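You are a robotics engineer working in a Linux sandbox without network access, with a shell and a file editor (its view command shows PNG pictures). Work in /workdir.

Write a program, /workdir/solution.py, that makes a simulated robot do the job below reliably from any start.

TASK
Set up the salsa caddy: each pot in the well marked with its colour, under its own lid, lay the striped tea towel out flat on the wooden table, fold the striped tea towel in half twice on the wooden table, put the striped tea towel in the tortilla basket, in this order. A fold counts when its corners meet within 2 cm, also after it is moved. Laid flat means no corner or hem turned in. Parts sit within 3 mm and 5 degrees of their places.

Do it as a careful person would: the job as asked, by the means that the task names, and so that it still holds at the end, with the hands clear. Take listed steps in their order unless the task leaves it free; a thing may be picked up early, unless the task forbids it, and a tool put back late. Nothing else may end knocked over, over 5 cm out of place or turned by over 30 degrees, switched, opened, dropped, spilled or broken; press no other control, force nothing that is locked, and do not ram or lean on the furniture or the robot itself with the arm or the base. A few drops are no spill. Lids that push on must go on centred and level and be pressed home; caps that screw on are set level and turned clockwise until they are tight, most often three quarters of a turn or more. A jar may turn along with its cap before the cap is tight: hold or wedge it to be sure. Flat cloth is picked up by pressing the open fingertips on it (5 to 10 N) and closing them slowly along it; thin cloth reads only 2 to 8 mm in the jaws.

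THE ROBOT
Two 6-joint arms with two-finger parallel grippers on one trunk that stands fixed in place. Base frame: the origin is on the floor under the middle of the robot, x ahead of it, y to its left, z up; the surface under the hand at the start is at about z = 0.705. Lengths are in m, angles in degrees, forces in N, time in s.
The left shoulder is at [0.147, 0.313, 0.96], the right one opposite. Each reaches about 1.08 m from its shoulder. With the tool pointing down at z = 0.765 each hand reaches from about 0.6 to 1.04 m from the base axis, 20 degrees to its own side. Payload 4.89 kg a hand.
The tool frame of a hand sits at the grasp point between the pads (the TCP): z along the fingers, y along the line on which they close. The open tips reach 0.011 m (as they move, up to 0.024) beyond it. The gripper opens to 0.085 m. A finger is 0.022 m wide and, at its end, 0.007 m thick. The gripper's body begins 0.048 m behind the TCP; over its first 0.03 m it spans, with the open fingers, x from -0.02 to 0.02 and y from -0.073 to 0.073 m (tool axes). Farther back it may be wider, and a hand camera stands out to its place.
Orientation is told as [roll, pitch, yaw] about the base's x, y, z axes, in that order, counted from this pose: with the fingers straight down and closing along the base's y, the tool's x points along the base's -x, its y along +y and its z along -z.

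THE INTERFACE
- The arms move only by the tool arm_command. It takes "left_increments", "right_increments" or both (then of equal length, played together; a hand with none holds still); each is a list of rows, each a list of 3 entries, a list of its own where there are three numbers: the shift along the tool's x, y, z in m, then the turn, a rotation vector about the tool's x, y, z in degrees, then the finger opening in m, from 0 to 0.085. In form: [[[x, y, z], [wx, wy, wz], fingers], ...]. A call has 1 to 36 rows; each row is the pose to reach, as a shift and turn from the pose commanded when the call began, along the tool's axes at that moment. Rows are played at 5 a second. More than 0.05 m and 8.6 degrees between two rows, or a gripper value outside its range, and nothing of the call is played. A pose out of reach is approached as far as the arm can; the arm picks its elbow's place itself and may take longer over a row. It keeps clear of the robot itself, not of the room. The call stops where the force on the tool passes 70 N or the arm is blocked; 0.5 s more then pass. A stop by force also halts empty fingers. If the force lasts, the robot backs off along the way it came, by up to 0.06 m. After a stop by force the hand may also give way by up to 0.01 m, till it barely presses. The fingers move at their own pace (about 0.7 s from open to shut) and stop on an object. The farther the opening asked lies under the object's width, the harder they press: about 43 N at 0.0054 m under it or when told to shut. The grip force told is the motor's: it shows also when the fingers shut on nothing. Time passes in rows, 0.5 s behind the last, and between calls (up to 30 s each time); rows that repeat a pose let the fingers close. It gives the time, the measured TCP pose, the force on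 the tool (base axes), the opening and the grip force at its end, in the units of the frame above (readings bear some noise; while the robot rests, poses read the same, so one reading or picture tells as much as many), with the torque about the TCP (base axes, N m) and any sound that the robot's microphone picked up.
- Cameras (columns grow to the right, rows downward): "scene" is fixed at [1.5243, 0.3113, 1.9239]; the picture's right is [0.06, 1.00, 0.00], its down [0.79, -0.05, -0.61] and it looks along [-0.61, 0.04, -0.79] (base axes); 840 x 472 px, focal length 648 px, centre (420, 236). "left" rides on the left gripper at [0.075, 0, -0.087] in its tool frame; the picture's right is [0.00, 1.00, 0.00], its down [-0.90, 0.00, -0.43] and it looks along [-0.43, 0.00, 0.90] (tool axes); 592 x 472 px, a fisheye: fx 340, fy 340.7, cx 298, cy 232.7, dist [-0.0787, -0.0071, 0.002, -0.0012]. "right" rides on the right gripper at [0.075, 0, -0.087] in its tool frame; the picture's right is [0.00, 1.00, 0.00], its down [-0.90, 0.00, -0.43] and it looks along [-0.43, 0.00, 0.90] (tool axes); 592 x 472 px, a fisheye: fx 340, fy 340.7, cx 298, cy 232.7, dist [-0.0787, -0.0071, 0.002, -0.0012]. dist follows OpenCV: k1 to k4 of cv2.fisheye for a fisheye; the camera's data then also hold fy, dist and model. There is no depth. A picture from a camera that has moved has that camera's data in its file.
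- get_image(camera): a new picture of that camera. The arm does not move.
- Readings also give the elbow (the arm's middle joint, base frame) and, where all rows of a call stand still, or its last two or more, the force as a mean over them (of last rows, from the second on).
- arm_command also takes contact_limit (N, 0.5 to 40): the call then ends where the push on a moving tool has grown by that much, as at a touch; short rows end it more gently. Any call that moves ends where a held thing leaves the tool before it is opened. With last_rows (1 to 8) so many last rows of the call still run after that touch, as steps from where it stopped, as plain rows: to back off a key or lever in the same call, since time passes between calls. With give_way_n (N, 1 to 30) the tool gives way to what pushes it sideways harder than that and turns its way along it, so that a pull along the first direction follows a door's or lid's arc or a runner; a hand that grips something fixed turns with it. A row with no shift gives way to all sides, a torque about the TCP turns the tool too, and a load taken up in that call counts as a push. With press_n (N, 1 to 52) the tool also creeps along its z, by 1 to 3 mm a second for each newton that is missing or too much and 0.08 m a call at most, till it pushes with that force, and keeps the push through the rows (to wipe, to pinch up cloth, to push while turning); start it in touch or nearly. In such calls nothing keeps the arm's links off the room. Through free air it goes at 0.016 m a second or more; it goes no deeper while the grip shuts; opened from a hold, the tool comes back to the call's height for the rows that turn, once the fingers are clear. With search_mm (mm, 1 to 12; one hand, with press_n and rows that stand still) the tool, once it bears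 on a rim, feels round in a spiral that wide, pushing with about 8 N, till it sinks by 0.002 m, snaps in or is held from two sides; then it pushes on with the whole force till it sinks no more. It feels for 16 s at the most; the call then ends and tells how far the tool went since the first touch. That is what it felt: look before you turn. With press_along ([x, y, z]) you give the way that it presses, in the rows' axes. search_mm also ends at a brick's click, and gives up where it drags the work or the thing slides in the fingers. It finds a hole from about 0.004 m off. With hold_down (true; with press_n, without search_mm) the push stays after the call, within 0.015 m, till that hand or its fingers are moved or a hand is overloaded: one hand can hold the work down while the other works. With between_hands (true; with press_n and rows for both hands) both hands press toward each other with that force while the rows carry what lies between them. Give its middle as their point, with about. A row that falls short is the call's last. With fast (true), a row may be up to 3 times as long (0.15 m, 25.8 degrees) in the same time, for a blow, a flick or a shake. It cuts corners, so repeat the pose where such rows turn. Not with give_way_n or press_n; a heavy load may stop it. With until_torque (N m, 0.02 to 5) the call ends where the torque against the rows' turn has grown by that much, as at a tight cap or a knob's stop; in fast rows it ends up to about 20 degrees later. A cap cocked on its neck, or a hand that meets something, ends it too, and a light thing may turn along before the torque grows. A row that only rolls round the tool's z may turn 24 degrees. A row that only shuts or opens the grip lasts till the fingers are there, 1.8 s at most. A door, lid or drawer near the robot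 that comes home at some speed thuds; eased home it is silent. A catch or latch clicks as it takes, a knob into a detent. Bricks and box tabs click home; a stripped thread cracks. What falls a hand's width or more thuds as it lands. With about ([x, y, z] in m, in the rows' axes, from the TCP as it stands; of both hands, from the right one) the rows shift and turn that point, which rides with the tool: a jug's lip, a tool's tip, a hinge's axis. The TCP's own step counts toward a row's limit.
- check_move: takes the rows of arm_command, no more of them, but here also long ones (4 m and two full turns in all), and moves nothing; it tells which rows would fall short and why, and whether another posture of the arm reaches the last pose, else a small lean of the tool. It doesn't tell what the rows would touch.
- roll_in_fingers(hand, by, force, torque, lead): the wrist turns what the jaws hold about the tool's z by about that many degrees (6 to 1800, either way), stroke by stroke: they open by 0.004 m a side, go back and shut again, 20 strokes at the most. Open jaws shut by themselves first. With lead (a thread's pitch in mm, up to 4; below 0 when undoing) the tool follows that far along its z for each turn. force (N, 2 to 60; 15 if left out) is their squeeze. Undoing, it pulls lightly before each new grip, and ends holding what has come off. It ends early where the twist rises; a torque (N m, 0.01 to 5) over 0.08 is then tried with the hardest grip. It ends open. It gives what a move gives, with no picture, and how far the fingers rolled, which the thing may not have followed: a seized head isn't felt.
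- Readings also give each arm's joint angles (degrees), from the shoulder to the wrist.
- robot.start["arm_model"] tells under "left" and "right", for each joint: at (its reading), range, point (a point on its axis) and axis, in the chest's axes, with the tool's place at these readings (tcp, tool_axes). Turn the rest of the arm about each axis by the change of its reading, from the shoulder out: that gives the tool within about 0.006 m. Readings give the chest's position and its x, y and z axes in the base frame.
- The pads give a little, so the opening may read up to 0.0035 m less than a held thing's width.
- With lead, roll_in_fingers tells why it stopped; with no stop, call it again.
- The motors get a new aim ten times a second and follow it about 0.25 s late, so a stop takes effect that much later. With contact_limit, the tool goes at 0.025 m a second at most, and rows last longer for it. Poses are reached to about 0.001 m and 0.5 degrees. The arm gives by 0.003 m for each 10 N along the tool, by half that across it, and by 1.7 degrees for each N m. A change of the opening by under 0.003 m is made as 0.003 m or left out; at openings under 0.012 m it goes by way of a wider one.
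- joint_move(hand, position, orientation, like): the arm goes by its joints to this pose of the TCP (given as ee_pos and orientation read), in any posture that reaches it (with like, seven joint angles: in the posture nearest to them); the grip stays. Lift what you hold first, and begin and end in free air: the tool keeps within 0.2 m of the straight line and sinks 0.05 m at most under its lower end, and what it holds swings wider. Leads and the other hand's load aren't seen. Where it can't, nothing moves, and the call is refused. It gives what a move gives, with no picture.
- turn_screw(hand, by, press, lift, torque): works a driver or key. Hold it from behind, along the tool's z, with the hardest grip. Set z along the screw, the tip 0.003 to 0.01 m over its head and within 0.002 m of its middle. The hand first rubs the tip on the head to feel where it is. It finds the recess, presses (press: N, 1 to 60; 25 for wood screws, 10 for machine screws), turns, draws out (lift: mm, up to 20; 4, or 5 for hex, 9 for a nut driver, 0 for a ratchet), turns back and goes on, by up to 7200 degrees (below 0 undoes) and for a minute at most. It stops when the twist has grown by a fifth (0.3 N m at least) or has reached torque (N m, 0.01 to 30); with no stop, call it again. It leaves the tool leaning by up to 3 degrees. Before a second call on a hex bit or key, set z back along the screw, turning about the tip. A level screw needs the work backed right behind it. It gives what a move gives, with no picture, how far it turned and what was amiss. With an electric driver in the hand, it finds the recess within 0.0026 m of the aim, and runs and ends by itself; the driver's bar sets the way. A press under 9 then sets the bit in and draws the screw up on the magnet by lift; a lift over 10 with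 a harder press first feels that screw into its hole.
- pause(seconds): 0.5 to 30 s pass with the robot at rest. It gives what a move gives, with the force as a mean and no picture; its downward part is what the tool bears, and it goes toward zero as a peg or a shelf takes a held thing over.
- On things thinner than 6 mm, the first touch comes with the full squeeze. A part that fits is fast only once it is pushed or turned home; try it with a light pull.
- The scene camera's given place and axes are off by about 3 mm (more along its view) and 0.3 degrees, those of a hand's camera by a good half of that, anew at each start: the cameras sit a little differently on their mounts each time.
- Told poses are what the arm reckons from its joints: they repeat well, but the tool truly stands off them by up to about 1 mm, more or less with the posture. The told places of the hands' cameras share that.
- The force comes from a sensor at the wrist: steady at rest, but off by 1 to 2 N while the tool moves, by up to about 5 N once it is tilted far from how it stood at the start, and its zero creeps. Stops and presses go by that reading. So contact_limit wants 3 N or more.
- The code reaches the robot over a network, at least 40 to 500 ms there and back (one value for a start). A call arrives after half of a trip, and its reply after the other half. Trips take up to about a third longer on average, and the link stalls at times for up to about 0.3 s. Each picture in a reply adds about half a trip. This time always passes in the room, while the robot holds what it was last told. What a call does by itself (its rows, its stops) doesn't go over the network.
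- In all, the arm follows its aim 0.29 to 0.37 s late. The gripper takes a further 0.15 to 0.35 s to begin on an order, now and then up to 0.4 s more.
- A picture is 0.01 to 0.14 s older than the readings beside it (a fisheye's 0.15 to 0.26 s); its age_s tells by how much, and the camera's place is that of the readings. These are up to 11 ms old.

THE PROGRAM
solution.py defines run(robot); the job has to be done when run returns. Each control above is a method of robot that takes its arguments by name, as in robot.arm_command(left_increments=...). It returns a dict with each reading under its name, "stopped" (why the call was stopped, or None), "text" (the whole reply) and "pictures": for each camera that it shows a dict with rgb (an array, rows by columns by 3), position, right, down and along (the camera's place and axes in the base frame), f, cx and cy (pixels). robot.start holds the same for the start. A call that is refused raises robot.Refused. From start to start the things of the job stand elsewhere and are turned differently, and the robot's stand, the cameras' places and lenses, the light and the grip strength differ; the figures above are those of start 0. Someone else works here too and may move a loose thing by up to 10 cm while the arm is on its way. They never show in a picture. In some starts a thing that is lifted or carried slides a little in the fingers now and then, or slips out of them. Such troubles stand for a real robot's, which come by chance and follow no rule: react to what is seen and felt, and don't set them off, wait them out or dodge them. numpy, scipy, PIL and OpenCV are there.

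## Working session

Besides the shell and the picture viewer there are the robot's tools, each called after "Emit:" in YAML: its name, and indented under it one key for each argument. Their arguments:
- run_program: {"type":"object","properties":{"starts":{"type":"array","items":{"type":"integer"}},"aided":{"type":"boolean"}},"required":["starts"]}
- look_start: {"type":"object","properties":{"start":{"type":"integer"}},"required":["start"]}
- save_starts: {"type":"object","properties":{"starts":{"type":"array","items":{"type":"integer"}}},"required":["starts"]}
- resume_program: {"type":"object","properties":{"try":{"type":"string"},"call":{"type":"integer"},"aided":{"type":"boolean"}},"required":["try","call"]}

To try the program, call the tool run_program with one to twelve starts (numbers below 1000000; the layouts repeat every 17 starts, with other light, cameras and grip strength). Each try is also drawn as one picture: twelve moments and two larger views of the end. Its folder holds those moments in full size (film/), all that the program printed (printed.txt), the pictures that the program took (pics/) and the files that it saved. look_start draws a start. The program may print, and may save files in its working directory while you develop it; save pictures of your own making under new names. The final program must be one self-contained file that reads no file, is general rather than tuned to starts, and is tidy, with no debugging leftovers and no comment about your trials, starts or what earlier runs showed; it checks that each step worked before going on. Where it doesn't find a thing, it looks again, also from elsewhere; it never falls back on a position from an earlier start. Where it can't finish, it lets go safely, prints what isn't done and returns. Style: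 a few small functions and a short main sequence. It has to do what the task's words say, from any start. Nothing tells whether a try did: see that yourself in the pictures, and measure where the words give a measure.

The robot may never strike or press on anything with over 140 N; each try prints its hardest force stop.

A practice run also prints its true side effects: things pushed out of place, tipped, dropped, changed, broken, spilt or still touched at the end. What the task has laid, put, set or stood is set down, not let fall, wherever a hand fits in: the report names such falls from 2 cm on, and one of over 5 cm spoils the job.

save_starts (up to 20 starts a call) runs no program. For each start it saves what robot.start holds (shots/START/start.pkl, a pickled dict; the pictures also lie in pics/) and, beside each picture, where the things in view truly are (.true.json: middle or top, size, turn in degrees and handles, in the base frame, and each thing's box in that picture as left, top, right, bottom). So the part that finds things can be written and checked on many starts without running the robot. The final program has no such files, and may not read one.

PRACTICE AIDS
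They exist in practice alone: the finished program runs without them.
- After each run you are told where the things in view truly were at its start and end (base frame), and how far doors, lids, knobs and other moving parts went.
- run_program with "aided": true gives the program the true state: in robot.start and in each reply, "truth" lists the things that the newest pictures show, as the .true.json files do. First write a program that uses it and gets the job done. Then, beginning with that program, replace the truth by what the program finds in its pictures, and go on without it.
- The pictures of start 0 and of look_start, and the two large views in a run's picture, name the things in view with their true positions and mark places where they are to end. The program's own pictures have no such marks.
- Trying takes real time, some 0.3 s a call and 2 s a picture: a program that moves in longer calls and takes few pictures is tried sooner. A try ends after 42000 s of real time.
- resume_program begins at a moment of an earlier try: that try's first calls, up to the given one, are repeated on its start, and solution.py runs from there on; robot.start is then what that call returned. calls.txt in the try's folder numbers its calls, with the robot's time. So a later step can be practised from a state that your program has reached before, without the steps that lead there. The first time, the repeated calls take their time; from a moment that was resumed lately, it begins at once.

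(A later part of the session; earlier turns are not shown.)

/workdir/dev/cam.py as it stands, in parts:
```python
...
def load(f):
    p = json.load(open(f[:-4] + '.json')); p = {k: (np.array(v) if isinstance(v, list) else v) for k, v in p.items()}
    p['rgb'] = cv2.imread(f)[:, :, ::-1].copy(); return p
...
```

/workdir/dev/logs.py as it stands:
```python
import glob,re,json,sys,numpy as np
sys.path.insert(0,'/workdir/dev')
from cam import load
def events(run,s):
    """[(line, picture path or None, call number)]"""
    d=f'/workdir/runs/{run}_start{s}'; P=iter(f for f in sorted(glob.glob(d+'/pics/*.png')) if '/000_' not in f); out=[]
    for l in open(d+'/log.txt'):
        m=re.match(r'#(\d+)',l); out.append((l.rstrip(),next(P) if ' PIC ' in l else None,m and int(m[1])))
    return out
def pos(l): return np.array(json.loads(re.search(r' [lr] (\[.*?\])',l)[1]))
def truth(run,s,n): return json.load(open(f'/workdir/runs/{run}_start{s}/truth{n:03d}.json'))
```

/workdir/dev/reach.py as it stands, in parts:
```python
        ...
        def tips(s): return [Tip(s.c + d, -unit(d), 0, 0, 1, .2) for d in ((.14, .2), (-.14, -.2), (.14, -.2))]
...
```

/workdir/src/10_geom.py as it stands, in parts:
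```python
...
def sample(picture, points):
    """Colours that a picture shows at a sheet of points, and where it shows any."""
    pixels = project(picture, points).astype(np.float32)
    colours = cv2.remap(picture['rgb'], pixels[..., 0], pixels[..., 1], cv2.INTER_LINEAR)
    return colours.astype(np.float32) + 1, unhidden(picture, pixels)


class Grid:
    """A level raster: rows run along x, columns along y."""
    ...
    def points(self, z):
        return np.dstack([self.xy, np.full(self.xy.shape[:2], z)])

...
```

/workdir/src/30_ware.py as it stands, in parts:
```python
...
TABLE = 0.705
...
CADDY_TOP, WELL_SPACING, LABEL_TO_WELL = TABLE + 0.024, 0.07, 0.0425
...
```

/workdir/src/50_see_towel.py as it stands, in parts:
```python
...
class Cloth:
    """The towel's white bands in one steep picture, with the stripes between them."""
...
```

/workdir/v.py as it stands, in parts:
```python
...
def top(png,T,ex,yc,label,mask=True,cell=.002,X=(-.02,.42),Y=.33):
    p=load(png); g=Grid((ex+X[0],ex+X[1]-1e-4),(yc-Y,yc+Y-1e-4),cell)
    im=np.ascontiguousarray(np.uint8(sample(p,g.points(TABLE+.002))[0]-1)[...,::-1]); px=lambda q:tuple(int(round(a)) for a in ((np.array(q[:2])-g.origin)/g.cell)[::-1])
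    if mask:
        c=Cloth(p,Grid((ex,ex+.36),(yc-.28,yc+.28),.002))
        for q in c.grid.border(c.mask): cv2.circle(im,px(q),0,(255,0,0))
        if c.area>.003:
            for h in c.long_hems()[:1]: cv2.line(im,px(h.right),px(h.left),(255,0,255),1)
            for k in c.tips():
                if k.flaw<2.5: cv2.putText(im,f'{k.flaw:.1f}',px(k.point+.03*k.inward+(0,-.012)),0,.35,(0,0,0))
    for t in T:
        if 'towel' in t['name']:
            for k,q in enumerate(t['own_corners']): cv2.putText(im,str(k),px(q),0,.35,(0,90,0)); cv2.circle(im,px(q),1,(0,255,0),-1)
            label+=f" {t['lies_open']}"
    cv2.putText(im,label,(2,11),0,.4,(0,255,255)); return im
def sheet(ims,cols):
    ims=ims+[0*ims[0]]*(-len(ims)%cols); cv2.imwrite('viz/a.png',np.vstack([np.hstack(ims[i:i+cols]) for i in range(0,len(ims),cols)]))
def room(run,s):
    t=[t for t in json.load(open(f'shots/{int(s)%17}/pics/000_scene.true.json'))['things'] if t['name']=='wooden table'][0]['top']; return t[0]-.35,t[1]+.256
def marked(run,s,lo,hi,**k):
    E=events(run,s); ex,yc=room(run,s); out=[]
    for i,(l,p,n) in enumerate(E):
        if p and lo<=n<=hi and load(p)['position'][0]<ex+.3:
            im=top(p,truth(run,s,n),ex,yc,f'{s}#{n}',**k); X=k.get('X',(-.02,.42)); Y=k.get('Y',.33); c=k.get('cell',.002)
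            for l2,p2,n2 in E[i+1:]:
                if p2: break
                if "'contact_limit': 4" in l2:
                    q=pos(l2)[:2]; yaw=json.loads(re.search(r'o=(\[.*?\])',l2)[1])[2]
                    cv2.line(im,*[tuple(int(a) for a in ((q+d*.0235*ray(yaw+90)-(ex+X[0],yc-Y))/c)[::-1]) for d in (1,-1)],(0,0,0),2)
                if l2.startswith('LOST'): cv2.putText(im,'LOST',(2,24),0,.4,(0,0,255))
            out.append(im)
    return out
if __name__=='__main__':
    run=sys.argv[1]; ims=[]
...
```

```bash
cd /workdir
for s in 39 34; do echo == $s; sed -n '/^FLAT/,$p' runs/013_start$s/log.txt | grep -v PIC | cut -c1-118 | awk '/TOWEL/{print; next} /^#/{print $1,$3,$4,$5,$6,$7; next} {print}' | awk 'BEGIN{p=""} /TOWEL/{print p; print; p=""; next} /^#/{p=$0; next} {print}' | cut -c1-125; done | head -120
```

```text
== 39
FLAT [304, 309, 430, 431, 536, 521]
#62 r [0.5377,-0.0789,0.7296] o=[-0.3,-0.3,-88.3] F=[-0.3,-0.5,1.6] w=0.04
   TOWEL [[0.389,-0.108,0.709],[0.372,0.322,0.706],[0.68,0.342,0.706],[0.692,-0.089,0.706]] open 0.98 top 0.719
#64 r [0.5382,-0.0786,0.7309] o=[0.0,-0.3,-88.3] F=[0.1,-0.5,6.6] w=0.0125
   TOWEL [[0.405,-0.111,0.709],[0.386,0.322,0.706],[0.669,0.343,0.706],[0.686,-0.09,0.706]] open 0.92 top 0.722
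#65 r [0.5379,-0.0786,0.7314] o=[0.1,-0.2,-88.3] F=[0.7,-0.1,1.0] w=0.0029
   TOWEL [[0.405,-0.111,0.71],[0.386,0.322,0.706],[0.667,0.339,0.706],[0.678,-0.093,0.706]] open 0.91 top 0.725
#66 r [0.5376,-0.0789,0.7607] o=[-0.3,-0.3,-88.3] F=[1.3,-0.2,0.2] w=0.0029
   TOWEL [[0.413,-0.112,0.71],[0.392,0.322,0.706],[0.66,0.338,0.706],[0.673,-0.093,0.706]] open 0.86 top 0.751
#67 r [0.5383,-0.0796,0.9131] o=[-0.2,-0.3,-88.3] F=[0.2,0.2,-0.2] w=0.0029
   TOWEL [[0.537,-0.109,0.761],[0.517,0.323,0.745],[0.52,0.332,0.746],[0.549,-0.097,0.748]] open 0.11 top 0.903
#68 r [0.6285,-0.0787,0.9114] o=[-0.3,0.2,-89.7] F=[0.1,0.4,-0.3] w=0.0029
   TOWEL [[0.635,-0.107,0.759],[0.634,0.326,0.745],[0.639,0.336,0.745],[0.648,-0.094,0.748]] open 0.11 top 0.903
#69 r [0.4064,-0.0797,0.7383] o=[-0.2,0.2,-89.7] F=[1.0,-0.3,0.9] w=0.0029
   TOWEL [[0.539,-0.107,0.706],[0.546,0.327,0.706],[0.55,0.334,0.708],[0.545,-0.097,0.708]] open 0.5 top 0.73
#70 r [0.4065,-0.0796,0.7384] o=[-0.3,0.2,-89.7] F=[0.8,-0.3,0.1] w=0.0198
   TOWEL [[0.539,-0.107,0.706],[0.545,0.327,0.706],[0.549,0.334,0.708],[0.546,-0.097,0.708]] open 0.51 top 0.725
#71 r [0.3717,-0.0796,0.7389] o=[-0.2,0.2,-89.7] F=[0.9,-0.4,0.0] w=0.0198
   TOWEL [[0.516,-0.111,0.706],[0.547,0.323,0.706],[0.552,0.329,0.708],[0.521,-0.102,0.708]] open 0.52 top 0.718
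#72 r [0.3731,-0.0795,0.8286] o=[-0.2,0.2,-89.7] F=[0.8,0.3,-0.3] w=0.0198
   TOWEL [[0.516,-0.111,0.706],[0.547,0.323,0.706],[0.552,0.329,0.708],[0.521,-0.102,0.708]] open 0.51 top 0.721
FOLD1 [10, 8, 435, 432, 441, 426] box [0.142, 0.447] fill 0.93
#80 r [0.4147,0.1173,0.7327] o=[0.4,-20.0,-3.9] F=[1.8,-0.3,9.6] w=0.0122
   TOWEL [[0.519,-0.095,0.706],[0.55,0.31,0.706],[0.556,0.312,0.708],[0.524,-0.087,0.708]] open 0.48 top 0.727
#81 r [0.4141,0.1169,0.7327] o=[0.4,-20.1,-3.9] F=[3.0,1.3,3.0] w=0.0045
   TOWEL [[0.515,-0.094,0.706],[0.545,0.31,0.706],[0.55,0.311,0.708],[0.521,-0.08,0.708]] open 0.46 top 0.728
#82 r [0.4134,0.1165,0.7623] o=[0.4,-20.0,-3.9] F=[0.6,-0.1,0.3] w=0.0038
   TOWEL [[0.514,-0.093,0.706],[0.545,0.303,0.706],[0.55,0.305,0.708],[0.521,-0.078,0.708]] open 0.45 top 0.755
#83 r [0.4145,0.1176,0.9775] o=[-0.2,-19.8,-3.7] F=[0.7,0.1,0.4] w=0.0038
   TOWEL [[0.541,0.091,0.75],[0.532,0.108,0.748],[0.543,0.117,0.754],[0.543,0.078,0.765]] open 0.06 top 0.969
#84 r [0.4107,-0.1099,0.9787] o=[-0.4,-20.1,0.0] F=[1.4,1.2,0.3] w=0.0038
   TOWEL [[0.536,-0.127,0.747],[0.524,-0.119,0.745],[0.534,-0.115,0.752],[0.539,-0.142,0.763]] open 0.06 top 0.968
#85 r [0.4098,0.1766,0.7397] o=[-0.5,-20.1,0.0] F=[1.3,-0.6,4.1] w=0.0045
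   TOWEL [[0.546,-0.022,0.707],[0.534,-0.021,0.707],[0.543,-0.012,0.706],[0.547,-0.014,0.71]] open 0.25 top 0.732
#86 r [0.4099,0.1756,0.7384] o=[0.0,-20.0,-0.1] F=[0.1,0.7,1.0] w=0.0195
   TOWEL [[0.546,-0.022,0.707],[0.534,-0.021,0.707],[0.543,-0.012,0.706],[0.547,-0.014,0.71]] open 0.25 top 0.725
#87 r [0.4096,0.2108,0.7386] o=[-0.1,-20.0,-0.1] F=[-0.4,0.1,0.9] w=0.0195
   TOWEL [[0.533,-0.012,0.708],[0.527,-0.014,0.708],[0.537,-0.005,0.706],[0.534,-0.001,0.711]] open 0.26 top 0.73
#88 r [0.4098,0.2112,0.8278] o=[-0.4,-19.8,0.1] F=[0.5,0.2,0.7] w=0.0195
   TOWEL [[0.533,-0.012,0.708],[0.527,-0.014,0.708],[0.537,-0.005,0.706],[0.534,-0.001,0.711]] open 0.27 top 0.729
FOLD2 [11, 14, 6, 7, 8, 15] box [0.135, 0.226] fill 0.97
#94 l [0.4663,0.2015,0.7306] o=[-7.8,0.2,-1.9] F=[0.8,0.6,0.4] w=0.0403
   TOWEL [[0.533,-0.012,0.708],[0.527,-0.014,0.708],[0.537,-0.005,0.706],[0.534,-0.001,0.711]] open 0.26 top 0.729
#96 l [0.467,0.2006,0.7309] o=[-8.0,-0.1,-1.8] F=[0.1,1.9,7.7] w=0.0131
   TOWEL [[0.532,-0.012,0.709],[0.527,-0.014,0.708],[0.537,-0.005,0.706],[0.534,0.004,0.711]] open 0.26 top 0.732
#97 l [0.4668,0.2005,0.7316] o=[-7.6,0.1,-1.8] F=[-0.1,0.1,1.5] w=0.0029
   TOWEL [[0.53,-0.012,0.709],[0.527,-0.013,0.708],[0.537,-0.004,0.706],[0.534,0.011,0.713]] open 0.26 top 0.738
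#98 l [0.4662,0.2006,0.7611] o=[-7.6,0.1,-1.8] F=[0.2,-0.4,-0.5] w=0.0019
   TOWEL [[0.53,-0.012,0.709],[0.527,-0.013,0.708],[0.536,-0.004,0.706],[0.534,0.015,0.713]] open 0.25 top 0.75
#99 l [0.4668,0.2001,0.9837] o=[-7.8,0.2,-1.8] F=[1.3,0.1,-1.2] w=0.0019
   TOWEL [[0.433,0.171,0.706],[0.421,0.18,0.706],[0.519,0.192,0.735],[0.5,0.146,0.771]] open 0.11 top 0.972
#100 l [0.836,0.0311,0.9805] o=[-0.4,-0.5,0.2] F=[0.0,0.7,-0.2] w=0.0019
   TOWEL [[0.694,0.047,0.707],[0.684,0.06,0.711],[0.915,0.052,0.74],[0.848,0.008,0.761]] open 0.12 top 0.969
#101 l [0.8383,0.2779,0.7448] o=[0.2,-0.1,-0.3] F=[0.4,0.2,-0.1] w=0.0019
   TOWEL [[0.72,0.017,0.746],[0.682,0.062,0.727],[0.915,0.085,0.71],[0.876,0.089,0.712]] open 0.3 top 0.77
#102 l [0.8383,0.2779,0.745] o=[0.3,-0.1,-0.3] F=[0.7,0.4,-0.1] w=0.0198
   TOWEL [[0.721,0.017,0.746],[0.682,0.062,0.727],[0.915,0.085,0.71],[0.876,0.088,0.712]] open 0.3 top 0.77
#103 l [0.8387,0.2931,0.7452] o=[0.2,-0.1,-0.3] F=[0.2,-0.4,-0.5] w=0.0198
   TOWEL [[0.72,0.017,0.746],[0.682,0.062,0.727],[0.915,0.085,0.71],[0.876,0.088,0.712]] open 0.3 top 0.77
#104 l [0.8381,0.2929,0.8341] o=[0.3,-0.1,-0.3] F=[0.6,-0.3,-0.8] w=0.0198
   TOWEL [[0.721,0.017,0.746],[0.682,0.062,0.727],[0.915,0.085,0.71],[0.877,0.088,0.712]] open 0.3 top 0.77
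STOWED [175, 235, 63, 38, 209, 197] box [0.222, 0.278] fill 0.64
== 34
FLAT [299, 310, 428, 428, 523, 528]
#103 r [0.5433,0.0663,0.7307] o=[0.2,-0.1,-88.9] F=[-0.9,0.0,4.8] w=0.012
   TOWEL [[0.681,0.049,0.711],[0.673,0.483,0.707],[0.391,0.474,0.706],[0.404,0.043,0.706]] open 0.93 top 0.725
#104 r [0.543,0.0662,0.7314] o=[0.0,-0.4,-88.9] F=[-0.7,0.1,0.0] w=0.0024
   TOWEL [[0.678,0.048,0.711],[0.674,0.482,0.707],[0.396,0.474,0.706],[0.408,0.044,0.706]] open 0.89 top 0.727
#105 r [0.5432,0.066,0.7614] o=[0.0,-0.4,-88.9] F=[-0.7,0.2,-0.5] w=0.0024
   TOWEL [[0.675,0.048,0.712],[0.672,0.481,0.707],[0.402,0.472,0.706],[0.413,0.045,0.706]] open 0.86 top 0.752
#106 r [0.5437,0.0662,0.9123] o=[0.0,-0.4,-88.9] F=[-0.5,0.5,-0.1] w=0.0024
   TOWEL [[0.55,0.046,0.75],[0.547,0.479,0.747],[0.537,0.477,0.747],[0.545,0.047,0.751]] open 0.1 top 0.903
#107 r [0.6766,0.0707,0.911] o=[-0.4,-0.1,-89.9] F=[-0.8,0.2,0.2] w=0.0024
   TOWEL [[0.693,0.052,0.75],[0.694,0.485,0.746],[0.684,0.483,0.746],[0.687,0.054,0.751]] open 0.1 top 0.902
#108 r [0.4547,0.0708,0.739] o=[-0.4,-0.1,-89.9] F=[-0.2,0.0,0.7] w=0.0024
   TOWEL [[0.593,0.054,0.713],[0.596,0.485,0.711],[0.591,0.483,0.708],[0.586,0.05,0.706]] open 0.5 top 0.73
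#109 r [0.4547,0.0709,0.739] o=[-0.4,-0.1,-89.9] F=[-0.3,0.2,0.2] w=0.0204
   TOWEL [[0.593,0.054,0.712],[0.596,0.485,0.711],[0.591,0.483,0.708],[0.586,0.05,0.706]] open 0.51 top 0.721
#110 r [0.4197,0.0709,0.7386] o=[-0.4,-0.1,-89.9] F=[-0.1,0.3,0.1] w=0.0204
   TOWEL [[0.588,0.052,0.714],[0.596,0.484,0.711],[0.591,0.483,0.708],[0.586,0.05,0.706]] open 0.5 top 0.718
FOLD1 [8, 6, 432, 433, 431, 434] box [0.164, 0.444] fill 0.97
#117 r [0.4548,0.2677,0.7316] o=[-0.2,-19.7,-1.2] F=[-0.3,0.9,1.8] w=0.0404
   TOWEL [[0.588,0.052,0.714],[0.596,0.485,0.711],[0.591,0.483,0.708],[0.586,0.05,0.706]] open 0.5 top 0.718
#119 r [0.456,0.2685,0.7332] o=[-0.1,-19.9,-1.2] F=[0.8,0.9,7.4] w=0.0116
   TOWEL [[0.594,0.072,0.712],[0.598,0.47,0.711],[0.593,0.468,0.708],[0.59,0.067,0.706]] open 0.48 top 0.726
#120 r [0.4557,0.2682,0.7331] o=[-0.3,-19.8,-1.1] F=[-0.1,0.3,2.8] w=0.0036
   TOWEL [[0.594,0.072,0.712],[0.596,0.467,0.711],[0.591,0.465,0.708],[0.59,0.067,0.706]] open 0.47 top 0.727
#121 r [0.4558,0.2679,0.762] o=[-0.3,-19.8,-1.1] F=[0.1,0.5,-0.4] w=0.0036
   TOWEL [[0.595,0.076,0.712],[0.596,0.462,0.711],[0.591,0.46,0.708],[0.591,0.071,0.706]] open 0.46 top 0.755
#122 r [0.4558,0.2678,0.978] o=[-0.3,-19.8,-1.1] F=[-0.2,0.3,-0.5] w=0.0036
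   TOWEL [[0.594,0.253,0.758],[0.601,0.283,0.758],[0.589,0.271,0.75],[0.59,0.252,0.75]] open 0.05 top 0.97
#123 r [0.445,0.041,0.977] o=[0.2,-20.0,-0.2] F=[0.0,0.6,-0.4] w=0.0036
   TOWEL [[0.582,0.02,0.758],[0.592,0.055,0.757],[0.578,0.043,0.749],[0.58,0.018,0.75]] open 0.06 top 0.969
#124 r [0.4441,0.3281,0.7399] o=[0.0,-20.0,0.3] F=[0.3,-0.3,3.0] w=0.004
   TOWEL [[0.589,0.132,0.713],[0.591,0.151,0.706],[0.577,0.141,0.706],[0.589,0.131,0.707]] open 0.24 top 0.733
#125 r [0.444,0.3277,0.7388] o=[0.0,-20.0,0.3] F=[-0.2,0.4,0.3] w=0.02
   TOWEL [[0.589,0.132,0.713],[0.591,0.151,0.706],[0.577,0.141,0.706],[0.589,0.131,0.707]] open 0.25 top 0.73
#126 r [0.4432,0.363,0.7386] o=[-0.1,-20.0,0.3] F=[-0.3,0.0,-0.2] w=0.02
   TOWEL [[0.592,0.146,0.712],[0.591,0.151,0.706],[0.577,0.142,0.706],[0.589,0.138,0.712]] open 0.26 top 0.726
FOLD2 [9, 17, 8, 14, 17, 14] box [0.16, 0.228] fill 0.97
#133 l [0.5087,0.3469,0.7304] o=[-7.8,0.2,2.2] F=[0.3,-0.7,1.8] w=0.0404
   TOWEL [[0.592,0.146,0.712],[0.591,0.151,0.706],[0.577,0.142,0.706],[0.589,0.138,0.712]] open 0.25 top 0.726
#134 l [0.5087,0.3472,0.7302] o=[-7.7,0.1,2.2] F=[-1.4,0.2,6.1] w=0.0408
   TOWEL [[0.592,0.146,0.712],[0.591,0.151,0.706],[0.577,0.142,0.706],[0.589,0.138,0.712]] open 0.26 top 0.726
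#135 l [0.5092,0.3469,0.7306] o=[-7.7,0.2,2.3] F=[-0.9,0.1,7.1] w=0.0136
   TOWEL [[0.593,0.159,0.713],[0.591,0.157,0.706],[0.577,0.147,0.706],[0.589,0.147,0.716]] open 0.25 top 0.73
#136 l [0.5091,0.3469,0.7319] o=[-7.8,0.2,2.3] F=[0.3,-0.2,1.3] w=0.0108
   TOWEL [[0.592,0.159,0.713],[0.591,0.157,0.706],[0.577,0.147,0.706],[0.589,0.147,0.717]] open 0.25 top 0.731
#137 l [0.509,0.3467,0.7613] o=[-7.8,0.2,2.3] F=[-0.2,0.2,0.2] w=0.0108
   TOWEL [[0.594,0.164,0.712],[0.591,0.157,0.706],[0.577,0.147,0.706],[0.589,0.148,0.719]] open 0.25 top 0.753
#138 l [0.5086,0.3471,0.9836] o=[-7.8,0.2,2.3] F=[-0.1,0.0,-0.1] w=0.0108
   TOWEL [[0.541,0.318,0.768],[0.573,0.352,0.75],[0.42,0.363,0.706],[0.476,0.299,0.706]] open 0.12 top 0.975
#139 l [0.8798,0.1776,0.9838] o=[-0.2,-0.2,0.1] F=[0.4,0.1,0.4] w=0.0108
   TOWEL [[0.9,0.174,0.766],[0.93,0.192,0.749],[0.735,0.248,0.706],[0.85,0.145,0.706]] open 0.16 top 0.974
#140 l [0.8802,0.4241,0.7444] o=[-0.2,-0.2,0.1] F=[0.2,-0.8,0.8] w=0.0108
   TOWEL [[0.896,0.229,0.714],[0.916,0.219,0.71],[0.747,0.259,0.712],[0.872,0.189,0.709]] open 0.27 top 0.756
#141 l [0.8802,0.424,0.7445] o=[-0.2,-0.2,0.1] F=[0.2,-0.7,0.6] w=0.02
   TOWEL [[0.896,0.229,0.714],[0.916,0.219,0.71],[0.748,0.259,0.712],[0.872,0.189,0.709]] open 0.27 top 0.756
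#142 l [0.8801,0.4392,0.7441] o=[-0.2,-0.2,0.1] F=[0.1,-0.4,0.4] w=0.02
```

```bash
cd /workdir
cat > t13.py <<'E'
from v import *
ims=[]
for s in (34,35,36,37,38,39,40,41,43,49):
    E=events('013',s); ex,yc=room('013',s); prev=None
    for i,(l,p,n) in enumerate(E):
        if p and n>19 and abs(load(p)['position'][2]-1.09)<.03 and load(p)['position'][0]<ex+.3 and 'tion' not in l:
            P=load(p); side=1 if 'right' in l else -1
            T=[t for t in truth('013',s,n) if 'towel' in t['name']]
            if not T or not(E[i-1][0].startswith('#') or 1): continue
            if max(q[2] for q in T[0]['own_corners'])<.8 and T[0]['top_z']<.85: continue
            if prev and n-prev<10: prev=n; continue
            prev=n
            g=Grid((ex+.02,ex+.34-1e-4),(yc-.2,yc+.2-1e-4),.002); im=np.ascontiguousarray(np.uint8(sample(P,g.points(TABLE+.002))[0]-1)[...,::-1]); px=lambda q:tuple(int(round(a)) for a in ((np.array(q[:2])-g.origin)/g.cell)[::-1])
            for k,q in enumerate(T[0]['own_corners']):
                if q[2]<.76: cv2.putText(im,str(k),px(q),0,.35,(0,90,0)); cv2.circle(im,px(q),1,(0,255,0),-1)
            c=Cloth(P,Grid((ex,ex+.36),(yc-.28,yc+.28),.002)); lab=''
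            if c.area>.003:
                tip=min(c.tips(), key=lambda tip: side * tip.point[1] + 0.015 * np.clip(tip.flaw, 1, 3)); cv2.circle(im,px(tip.point),3,(255,0,0)); lab=f'{tip.flaw:.1f}'
            res=next((x for x,_,_ in E[i:] if 'SPAN' in x or 'LOST' in x),'').split()[:2]
            held=int(np.argmax([q[2] for q in T[0]['own_corners']]))
            cv2.putText(im,f'{s}#{n} h{held} f{lab} {res[-1] if res else ""}',(2,11),0,.4,(0,255,255)); ims.append(im)
sheet(ims,7)
E
python3 t13.py
```

```text
(no output)
```

View /workdir/viz/a.png

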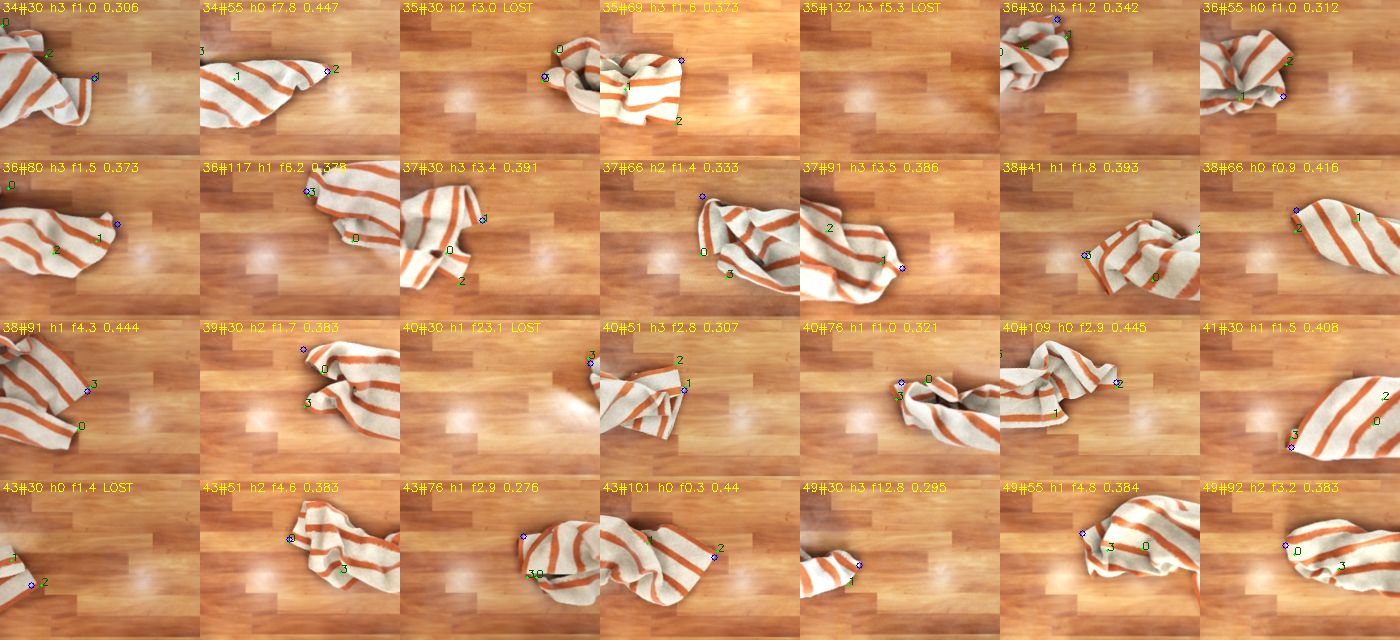

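Emit:
save_starts:
  starts: [46,47,100,101,102,103,104,105,106,107,108,109,110,111,112,113,114,115,116,117]

```text
shots/46: start.pkl, pics/000_scene.true.json, pics/000_right.true.json, pics/000_left.true.json
shots/47: start.pkl, pics/000_scene.true.json, pics/000_right.true.json, pics/000_left.true.json
shots/100: start.pkl, pics/000_scene.true.json, pics/000_right.true.json, pics/000_left.true.json
shots/101: start.pkl, pics/000_scene.true.json, pics/000_right.true.json, pics/000_left.true.json
shots/102: start.pkl, pics/000_scene.true.json, pics/000_right.true.json, pics/000_left.true.json
shots/103: start.pkl, pics/000_scene.true.json, pics/000_right.true.json, pics/000_left.true.json
shots/104: start.pkl, pics/000_scene.true.json, pics/000_right.true.json, pics/000_left.true.json
shots/105: start.pkl, pics/000_scene.true.json, pics/000_right.true.json, pics/000_left.true.json
shots/106: start.pkl, pics/000_scene.true.json, pics/000_right.true.json, pics/000_left.true.json
shots/107: start.pkl, pics/000_scene.true.json, pics/000_right.true.json, pics/000_left.true.json
shots/108: start.pkl, pics/000_scene.true.json, pics/000_right.true.json, pics/000_left.true.json
shots/109: start.pkl, pics/000_scene.true.json, pics/000_right.true.json, pics/000_left.true.json
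shots/110: start.pkl, pics/000_scene.true.json, pics/000_right.true.json, pics/000_left.true.json
shots/111: start.pkl, pics/000_scene.true.json, pics/000_right.true.json, pics/000_left.true.json
shots/112: start.pkl, pics/000_scene.true.json, pics/000_right.true.json, pics/000_left.true.json
shots/113: start.pkl, pics/000_scene.true.json, pics/000_right.true.json, pics/000_left.true.json
shots/114: start.pkl, pics/000_scene.true.json, pics/000_right.true.json, pics/000_left.true.json
shots/115: start.pkl, pics/000_scene.true.json, pics/000_right.true.json, pics/000_left.true.json
shots/116: start.pkl, pics/000_scene.true.json, pics/000_right.true.json, pics/000_left.true.json
shots/117: start.pkl, pics/000_scene.true.json, pics/000_right.true.json, pics/000_left.true.json
```

Emit:
save_starts:
  starts: [118,119,120,121,122,123,124,125,126,127,128,129,130,131,132,133,134,135,136,137]

```text
shots/118: start.pkl, pics/000_scene.true.json, pics/000_right.true.json, pics/000_left.true.json
shots/119: start.pkl, pics/000_scene.true.json, pics/000_right.true.json, pics/000_left.true.json
shots/120: start.pkl, pics/000_scene.true.json, pics/000_right.true.json, pics/000_left.true.json
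shots/121: start.pkl, pics/000_scene.true.json, pics/000_right.true.json, pics/000_left.true.json
shots/122: start.pkl, pics/000_scene.true.json, pics/000_right.true.json, pics/000_left.true.json
shots/123: start.pkl, pics/000_scene.true.json, pics/000_right.true.json, pics/000_left.true.json
shots/124: start.pkl, pics/000_scene.true.json, pics/000_right.true.json, pics/000_left.true.json
shots/125: start.pkl, pics/000_scene.true.json, pics/000_right.true.json, pics/000_left.true.json
shots/126: start.pkl, pics/000_scene.true.json, pics/000_right.true.json, pics/000_left.true.json
shots/127: start.pkl, pics/000_scene.true.json, pics/000_right.true.json, pics/000_left.true.json
shots/128: start.pkl, pics/000_scene.true.json, pics/000_right.true.json, pics/000_left.true.json
shots/129: start.pkl, pics/000_scene.true.json, pics/000_right.true.json, pics/000_left.true.json
shots/130: start.pkl, pics/000_scene.true.json, pics/000_right.true.json, pics/000_left.true.json
shots/131: start.pkl, pics/000_scene.true.json, pics/000_right.true.json, pics/000_left.true.json
shots/132: start.pkl, pics/000_scene.true.json, pics/000_right.true.json, pics/000_left.true.json
shots/133: start.pkl, pics/000_scene.true.json, pics/000_right.true.json, pics/000_left.true.json
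shots/134: start.pkl, pics/000_scene.true.json, pics/000_right.true.json, pics/000_left.true.json
shots/135: start.pkl, pics/000_scene.true.json, pics/000_right.true.json, pics/000_left.true.json
shots/136: start.pkl, pics/000_scene.true.json, pics/000_right.true.json, pics/000_left.true.json
shots/137: start.pkl, pics/000_scene.true.json, pics/000_right.true.json, pics/000_left.true.json
```

```bash
cd /workdir; cat t6.py; cat m.py; ls shots | wc -l
```

```text
from v import *
src=open('src/30_ware.py').read().replace("    return best[1]\n\n\ndef contour","    return best\n\n\ndef contour").replace("(0.135, None)","(0.03, None)"); exec(src)
ims=[]
for s in (34,35,36,37,38,39,40,41,43,46,47,49):
    out=[]
    for l,p,n in events('013',s):
        if p and abs(load(p)['position'][2]-1.137)<.01 and n<6:
            c=[t for t in truth('013',s,n) if 'caddy' in t['name']]
            pic=load(p); near=np.array(pic['position'][:2])+(.075-.095,0)
            sc,cad=find_caddy(pic,near,.26)
            out.append((n,*np.round(1000*(np.mean(list(cad.wells.values()),0)-c[0]['centre'][:2]-(0.0075,0))).astype(int).tolist(),int(100*sc)) if cad else (n,))
            if s in (46,47,38) and n==3: ims.append(np.uint8(sample(pic,Grid.around(c[0]['centre'][:2],.13,.001).points(CADDY_TOP))[0]-1)[40:200,:260,::-1])
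    print_(s,out,end='; ')
sheet(ims,3)
import sys,cv2,numpy as np,glob
# m.py out cols height files...
out,cols,h=sys.argv[1],int(sys.argv[2]),int(sys.argv[3])
ims=[]
for f in sys.argv[4:]:
    a=cv2.imread(f); a=cv2.resize(a,(int(a.shape[1]*h/a.shape[0]),h),interpolation=cv2.INTER_AREA)
    p=f.split('/'); cv2.putText(a,(p[1].split('_')[-1][5:]+':' if p[0]=='runs' else '')+p[-1][:-4],(4,14),0,.45,(0,255,255),1); ims.append(a)
rows=[np.hstack(ims[i:i+cols]) for i in range(0,len(ims),cols)]
w=max(r.shape[1] for r in rows)
cv2.imwrite(out,np.vstack([np.pad(r,((0,0),(0,w-r.shape[1]),(0,0))) for r in rows]))
57
```

```bash
cd /workdir
cat > t14.py <<'E'
from v import *
import pickle,os
ims=[]; S=sorted(int(d) for d in os.listdir('shots'))
for s in S:
    pic=pickle.load(open(f'shots/{s}/start.pkl','rb'))['pictures']['left']
    T=json.load(open(f'shots/{s}/pics/000_scene.true.json'))['things']; c=[t for t in T if 'caddy' in t['name']][0]['centre']
    im=np.ascontiguousarray(np.uint8(sample(pic,Grid((c[0]-.08,c[0]+.16-1e-4),(c[1]-.15,c[1]+.15-1e-4),.002).points(CADDY_TOP))[0]-1)[...,::-1]); cv2.putText(im,str(s),(2,11),0,.4,(0,255,255)); ims.append(im)
sheet(ims,10)
E
python3 t14.py
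```

```text
Traceback (most recent call last):
  File "/workdir/t14.py", line 6, in <module>
    T=json.load(open(f'shots/{s}/pics/000_scene.true.json'))['things']; c=[t for t in T if 'caddy' in t['name']][0]['centre']
                                                                          ~~~~~~~~~~~~~~~~~~~~~~~~~~~~~~~~~~~~~~^^^
IndexError: list index out of range
```

View /workdir/viz/a.png

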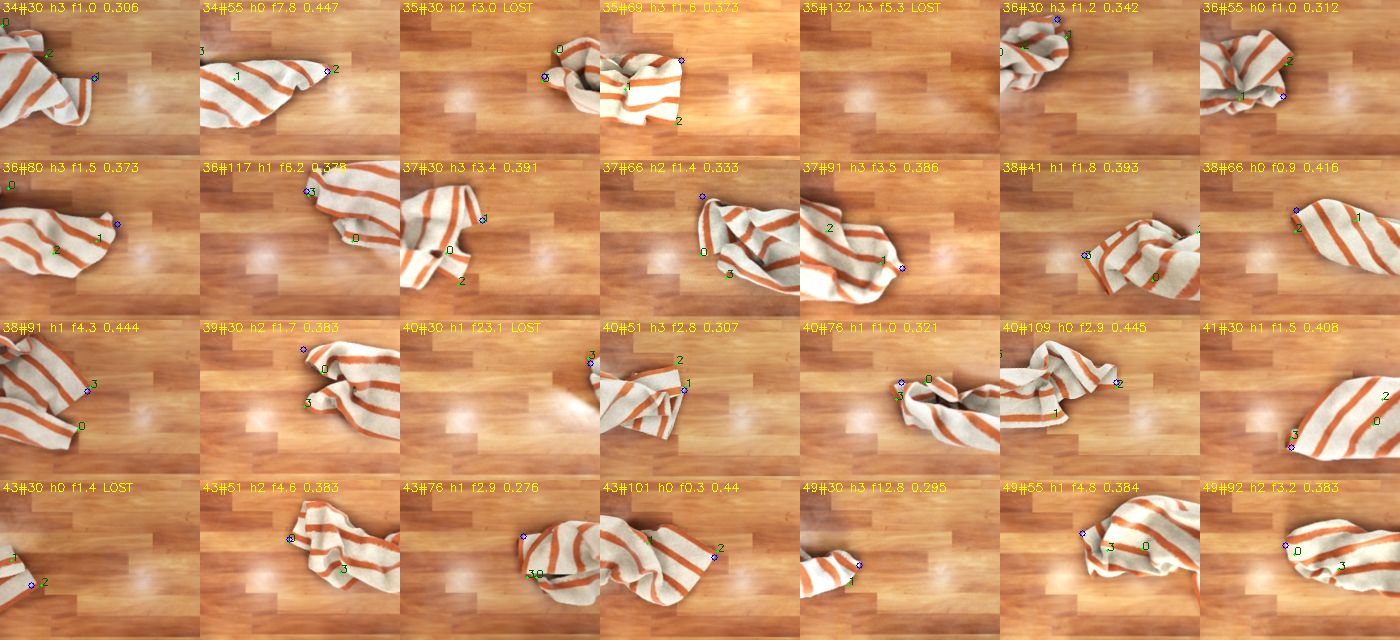

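```bash
cd /workdir; cat > t14.py <<'E'
from v import *
import pickle,os
def things(s): return sum((json.load(open(f'shots/{k}/pics/000_{c}.true.json'))['things'] for k in (s,s%17) for c in ('scene','left','right')),[])
def shot(s,cam='left'): return pickle.load(open(f'shots/{s}/start.pkl','rb'))['pictures'][cam]
S=sorted(int(d) for d in os.listdir('shots'))
if __name__=='__main__':
  ims=[]
  for s in S:
    pic=shot(s); c=[t for t in things(s) if 'caddy' in t['name']][0]['centre']
    im=np.ascontiguousarray(np.uint8(sample(pic,Grid((c[0]-.08,c[0]+.16-1e-4),(c[1]-.15,c[1]+.15-1e-4),.002).points(CADDY_TOP))[0]-1)[...,::-1]); cv2.putText(im,str(s),(2,11),0,.4,(0,255,255)); ims.append(im)
  sheet(ims,10)
E
python3 t14.py && echo done
```

```text
done
```

View /workdir/viz/a.png

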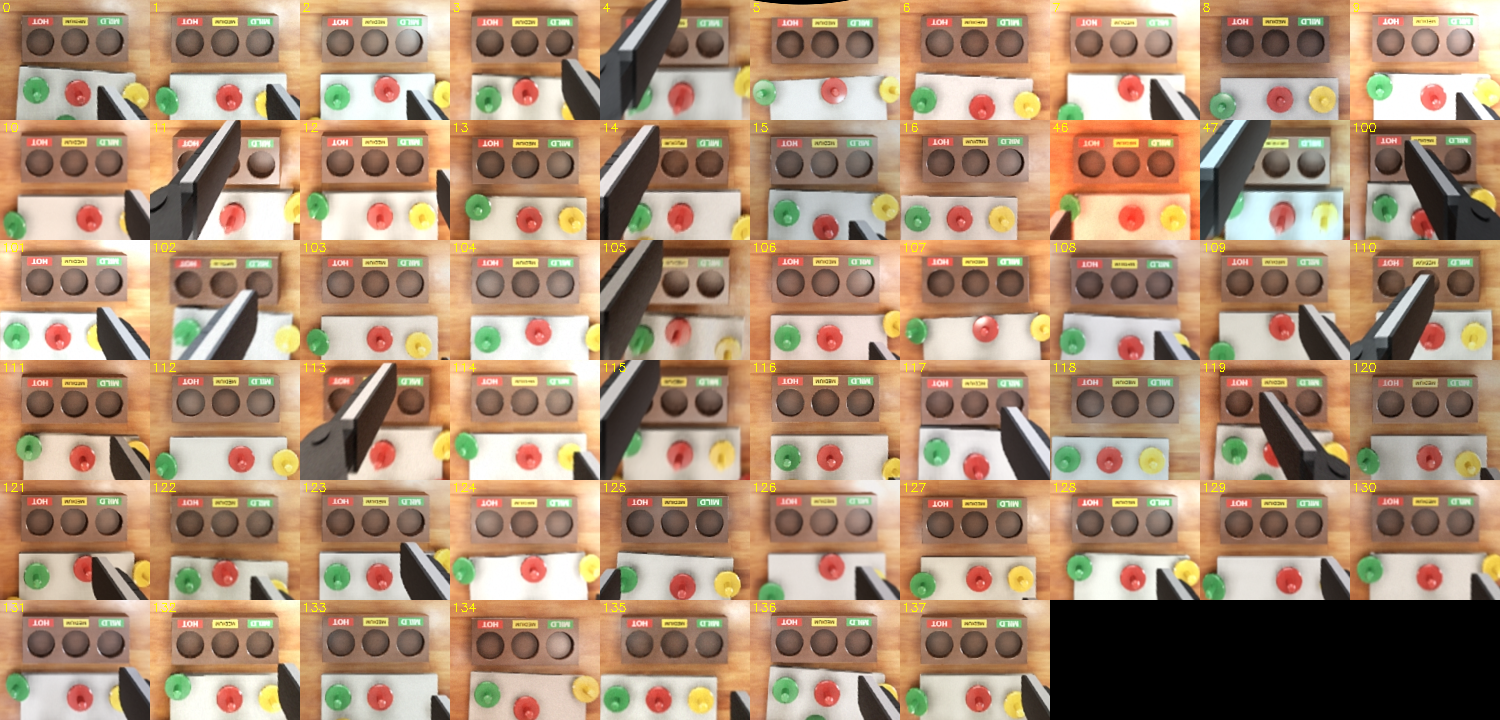

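```bash
cd /workdir; cat > t15.py <<'E'
from t14 import *
def wood(pic,tx):
    g=Grid((tx-.33,tx+.33),(-.5,1.0),.006); rgb,seen=sample(pic,g.points(TABLE)); px=rgb[seen]
    L=np.log(px); w=L[:,0]-L[:,2]; return np.median(px,0)
for s in (0,8,9,46,47,101,108,118,134):
    tx=[t for t in things(s) if t['name']=='wooden table'][0]['top'][0]
    print_(s,[wood(shot(s,c),tx).astype(int).tolist() for c in ('left','right','scene')])
for s in (46,47,39,41):
    tx=room('013',s)[0]+.35
    print_(s,[(n,l.split()[-1][0],*wood(load(p),tx).astype(int).tolist()) for l,p,n in events('013',s) if p][:9])
E
python3 t15.py; python3 m.py viz/a.png 4 236 shots/46/pics/000_left.png shots/46/pics/000_right.png shots/46/pics/000_scene.png runs/013_start46/pics/003_left.png shots/47/pics/000_left.png shots/47/pics/000_right.png shots/47/pics/000_scene.png runs/013_start47/pics/003_left.png 2>&1 | tail -1; ls runs/013_start46/pics | head
```

```text
0 [[175, 131, 92], [112, 76, 55], [190, 129, 88]]
8 [[189, 139, 100], [147, 108, 79], [164, 124, 92]]
9 [[255, 211, 156], [177, 131, 106], [214, 164, 125]]
46 [[255, 168, 97], [207, 143, 102], [204, 145, 102]]
47 [[198, 174, 129], [180, 137, 101], [200, 152, 103]]
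101 [[254, 204, 148], [168, 124, 91], [192, 139, 96]]
108 [[198, 152, 116], [159, 116, 88], [195, 145, 109]]
118 [[189, 158, 118], [214, 153, 114], [197, 152, 116]]
134 [[205, 141, 91], [181, 123, 92], [199, 144, 103]]
46 [(3, 'l', 255, 161, 92), (5, 'l', 255, 149, 83), (7, 'l', 254, 146, 83), (9, 'l', 255, 158, 91), (11, 'l', 255, 166, 96), (13, 'l', 255, 151, 85), (15, 'l', 254, 142, 79)]
47 [(3, 'l', 186, 171, 132), (5, 'l', 190, 171, 128), (7, 'l', 200, 179, 139), (9, 'l', 198, 179, 135), (11, 'l', 187, 175, 133), (13, 'l', 185, 164, 122), (15, 'l', 203, 183, 137)]
39 [(3, 'l', 218, 166, 110), (5, 'l', 228, 173, 114), (7, 'l', 235, 174, 119), (9, 'l', 201, 145, 96), (17, 'l', 223, 162, 108), (19, 'l', 222, 165, 112), (30, 'r', 205, 141, 99), (44, 'l', 228, 168, 116), (58, 'l', 206, 151, 105)]
41 [(3, 'l', 233, 181, 126), (5, 'l', 229, 177, 122), (7, 'l', 192, 144, 101), (9, 'l', 204, 147, 102), (17, 'l', 213, 155, 107), (19, 'l', 192, 145, 102), (30, 'r', 202, 143, 102), (44, 'l', 206, 157, 112), (58, 'l', 211, 160, 115)]
000_left.json
000_left.png
000_right.json
000_right.png
000_scene.json
000_scene.png
003_left.json
003_left.png
006_left.json
006_left.png
```

```bash
cd /workdir; cat > t15.py <<'E'
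from t14 import *
A=np.array([shot(s)['rgb'] for s in S]).astype(float)
dark=np.percentile(A.max(-1),95,axis=0)<110; dark[:260]=False
cv2.imwrite('viz/a.png',np.hstack([np.uint8(np.median(A,0))[...,::-1],np.uint8(255*np.dstack([dark]*3))]))
def chroma(c): c=np.log(c); return np.array([c[0]-c[1],c[2]-c[1]])
R=[]
for s,a in zip(S,A):
    pic=shot(s); T=things(s); tx=[t for t in T if t['name']=='wooden table'][0]['top'][0]; c=[t for t in T if 'caddy' in t['name']][0]['centre']
    rgb,seen=sample(pic,Grid((tx-.33,tx+.33),(-.5,1.0),.006).points(TABLE)); px=rgb[seen]; px=px[(px.max(1)<250)&(px[:,0]>1.25*px[:,2])&(px[:,0]>110)]
    w=np.median(np.log(px[:,[0,2]]/px[:,[1]]),0)
    f=chroma(a[dark].mean(0))
    rgb,seen=sample(pic,Grid((c[0]-.02,c[0]+.04),(c[1]-.1,c[1]+.1),.002).points(CADDY_TOP))
    if seen.mean()>.6: R.append([s,*chroma(np.median(rgb[seen],0)),*w,*f])
R=np.array(R); np.set_printoptions(precision=3,suppress=True)
print_('raw',R[:,1:3].std(0),'wood',(R[:,1:3]-R[:,3:5]).std(0),'finger',(R[:,1:3]-R[:,5:7]).std(0),len(R)); print_(np.median(R,0)); print_(R[np.isin(R[:,0],(46,47,8,9,118,134))])
E
python3 t15.py
```

```text
raw [0.072 0.049] wood [0.036 0.023] finger [0.029 0.029] 46
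[111.5     0.238  -0.148   0.316  -0.362   0.058  -0.024]
[[  8.      0.243  -0.091   0.321  -0.323   0.037   0.065]
 [  9.      0.197  -0.123   0.326  -0.316   0.039   0.033]
 [ 46.      0.608  -0.347   0.645  -0.477   0.459  -0.235]
 [118.      0.174  -0.088   0.213  -0.302  -0.002   0.013]
 [134.      0.345  -0.204   0.383  -0.423   0.169  -0.088]]
```

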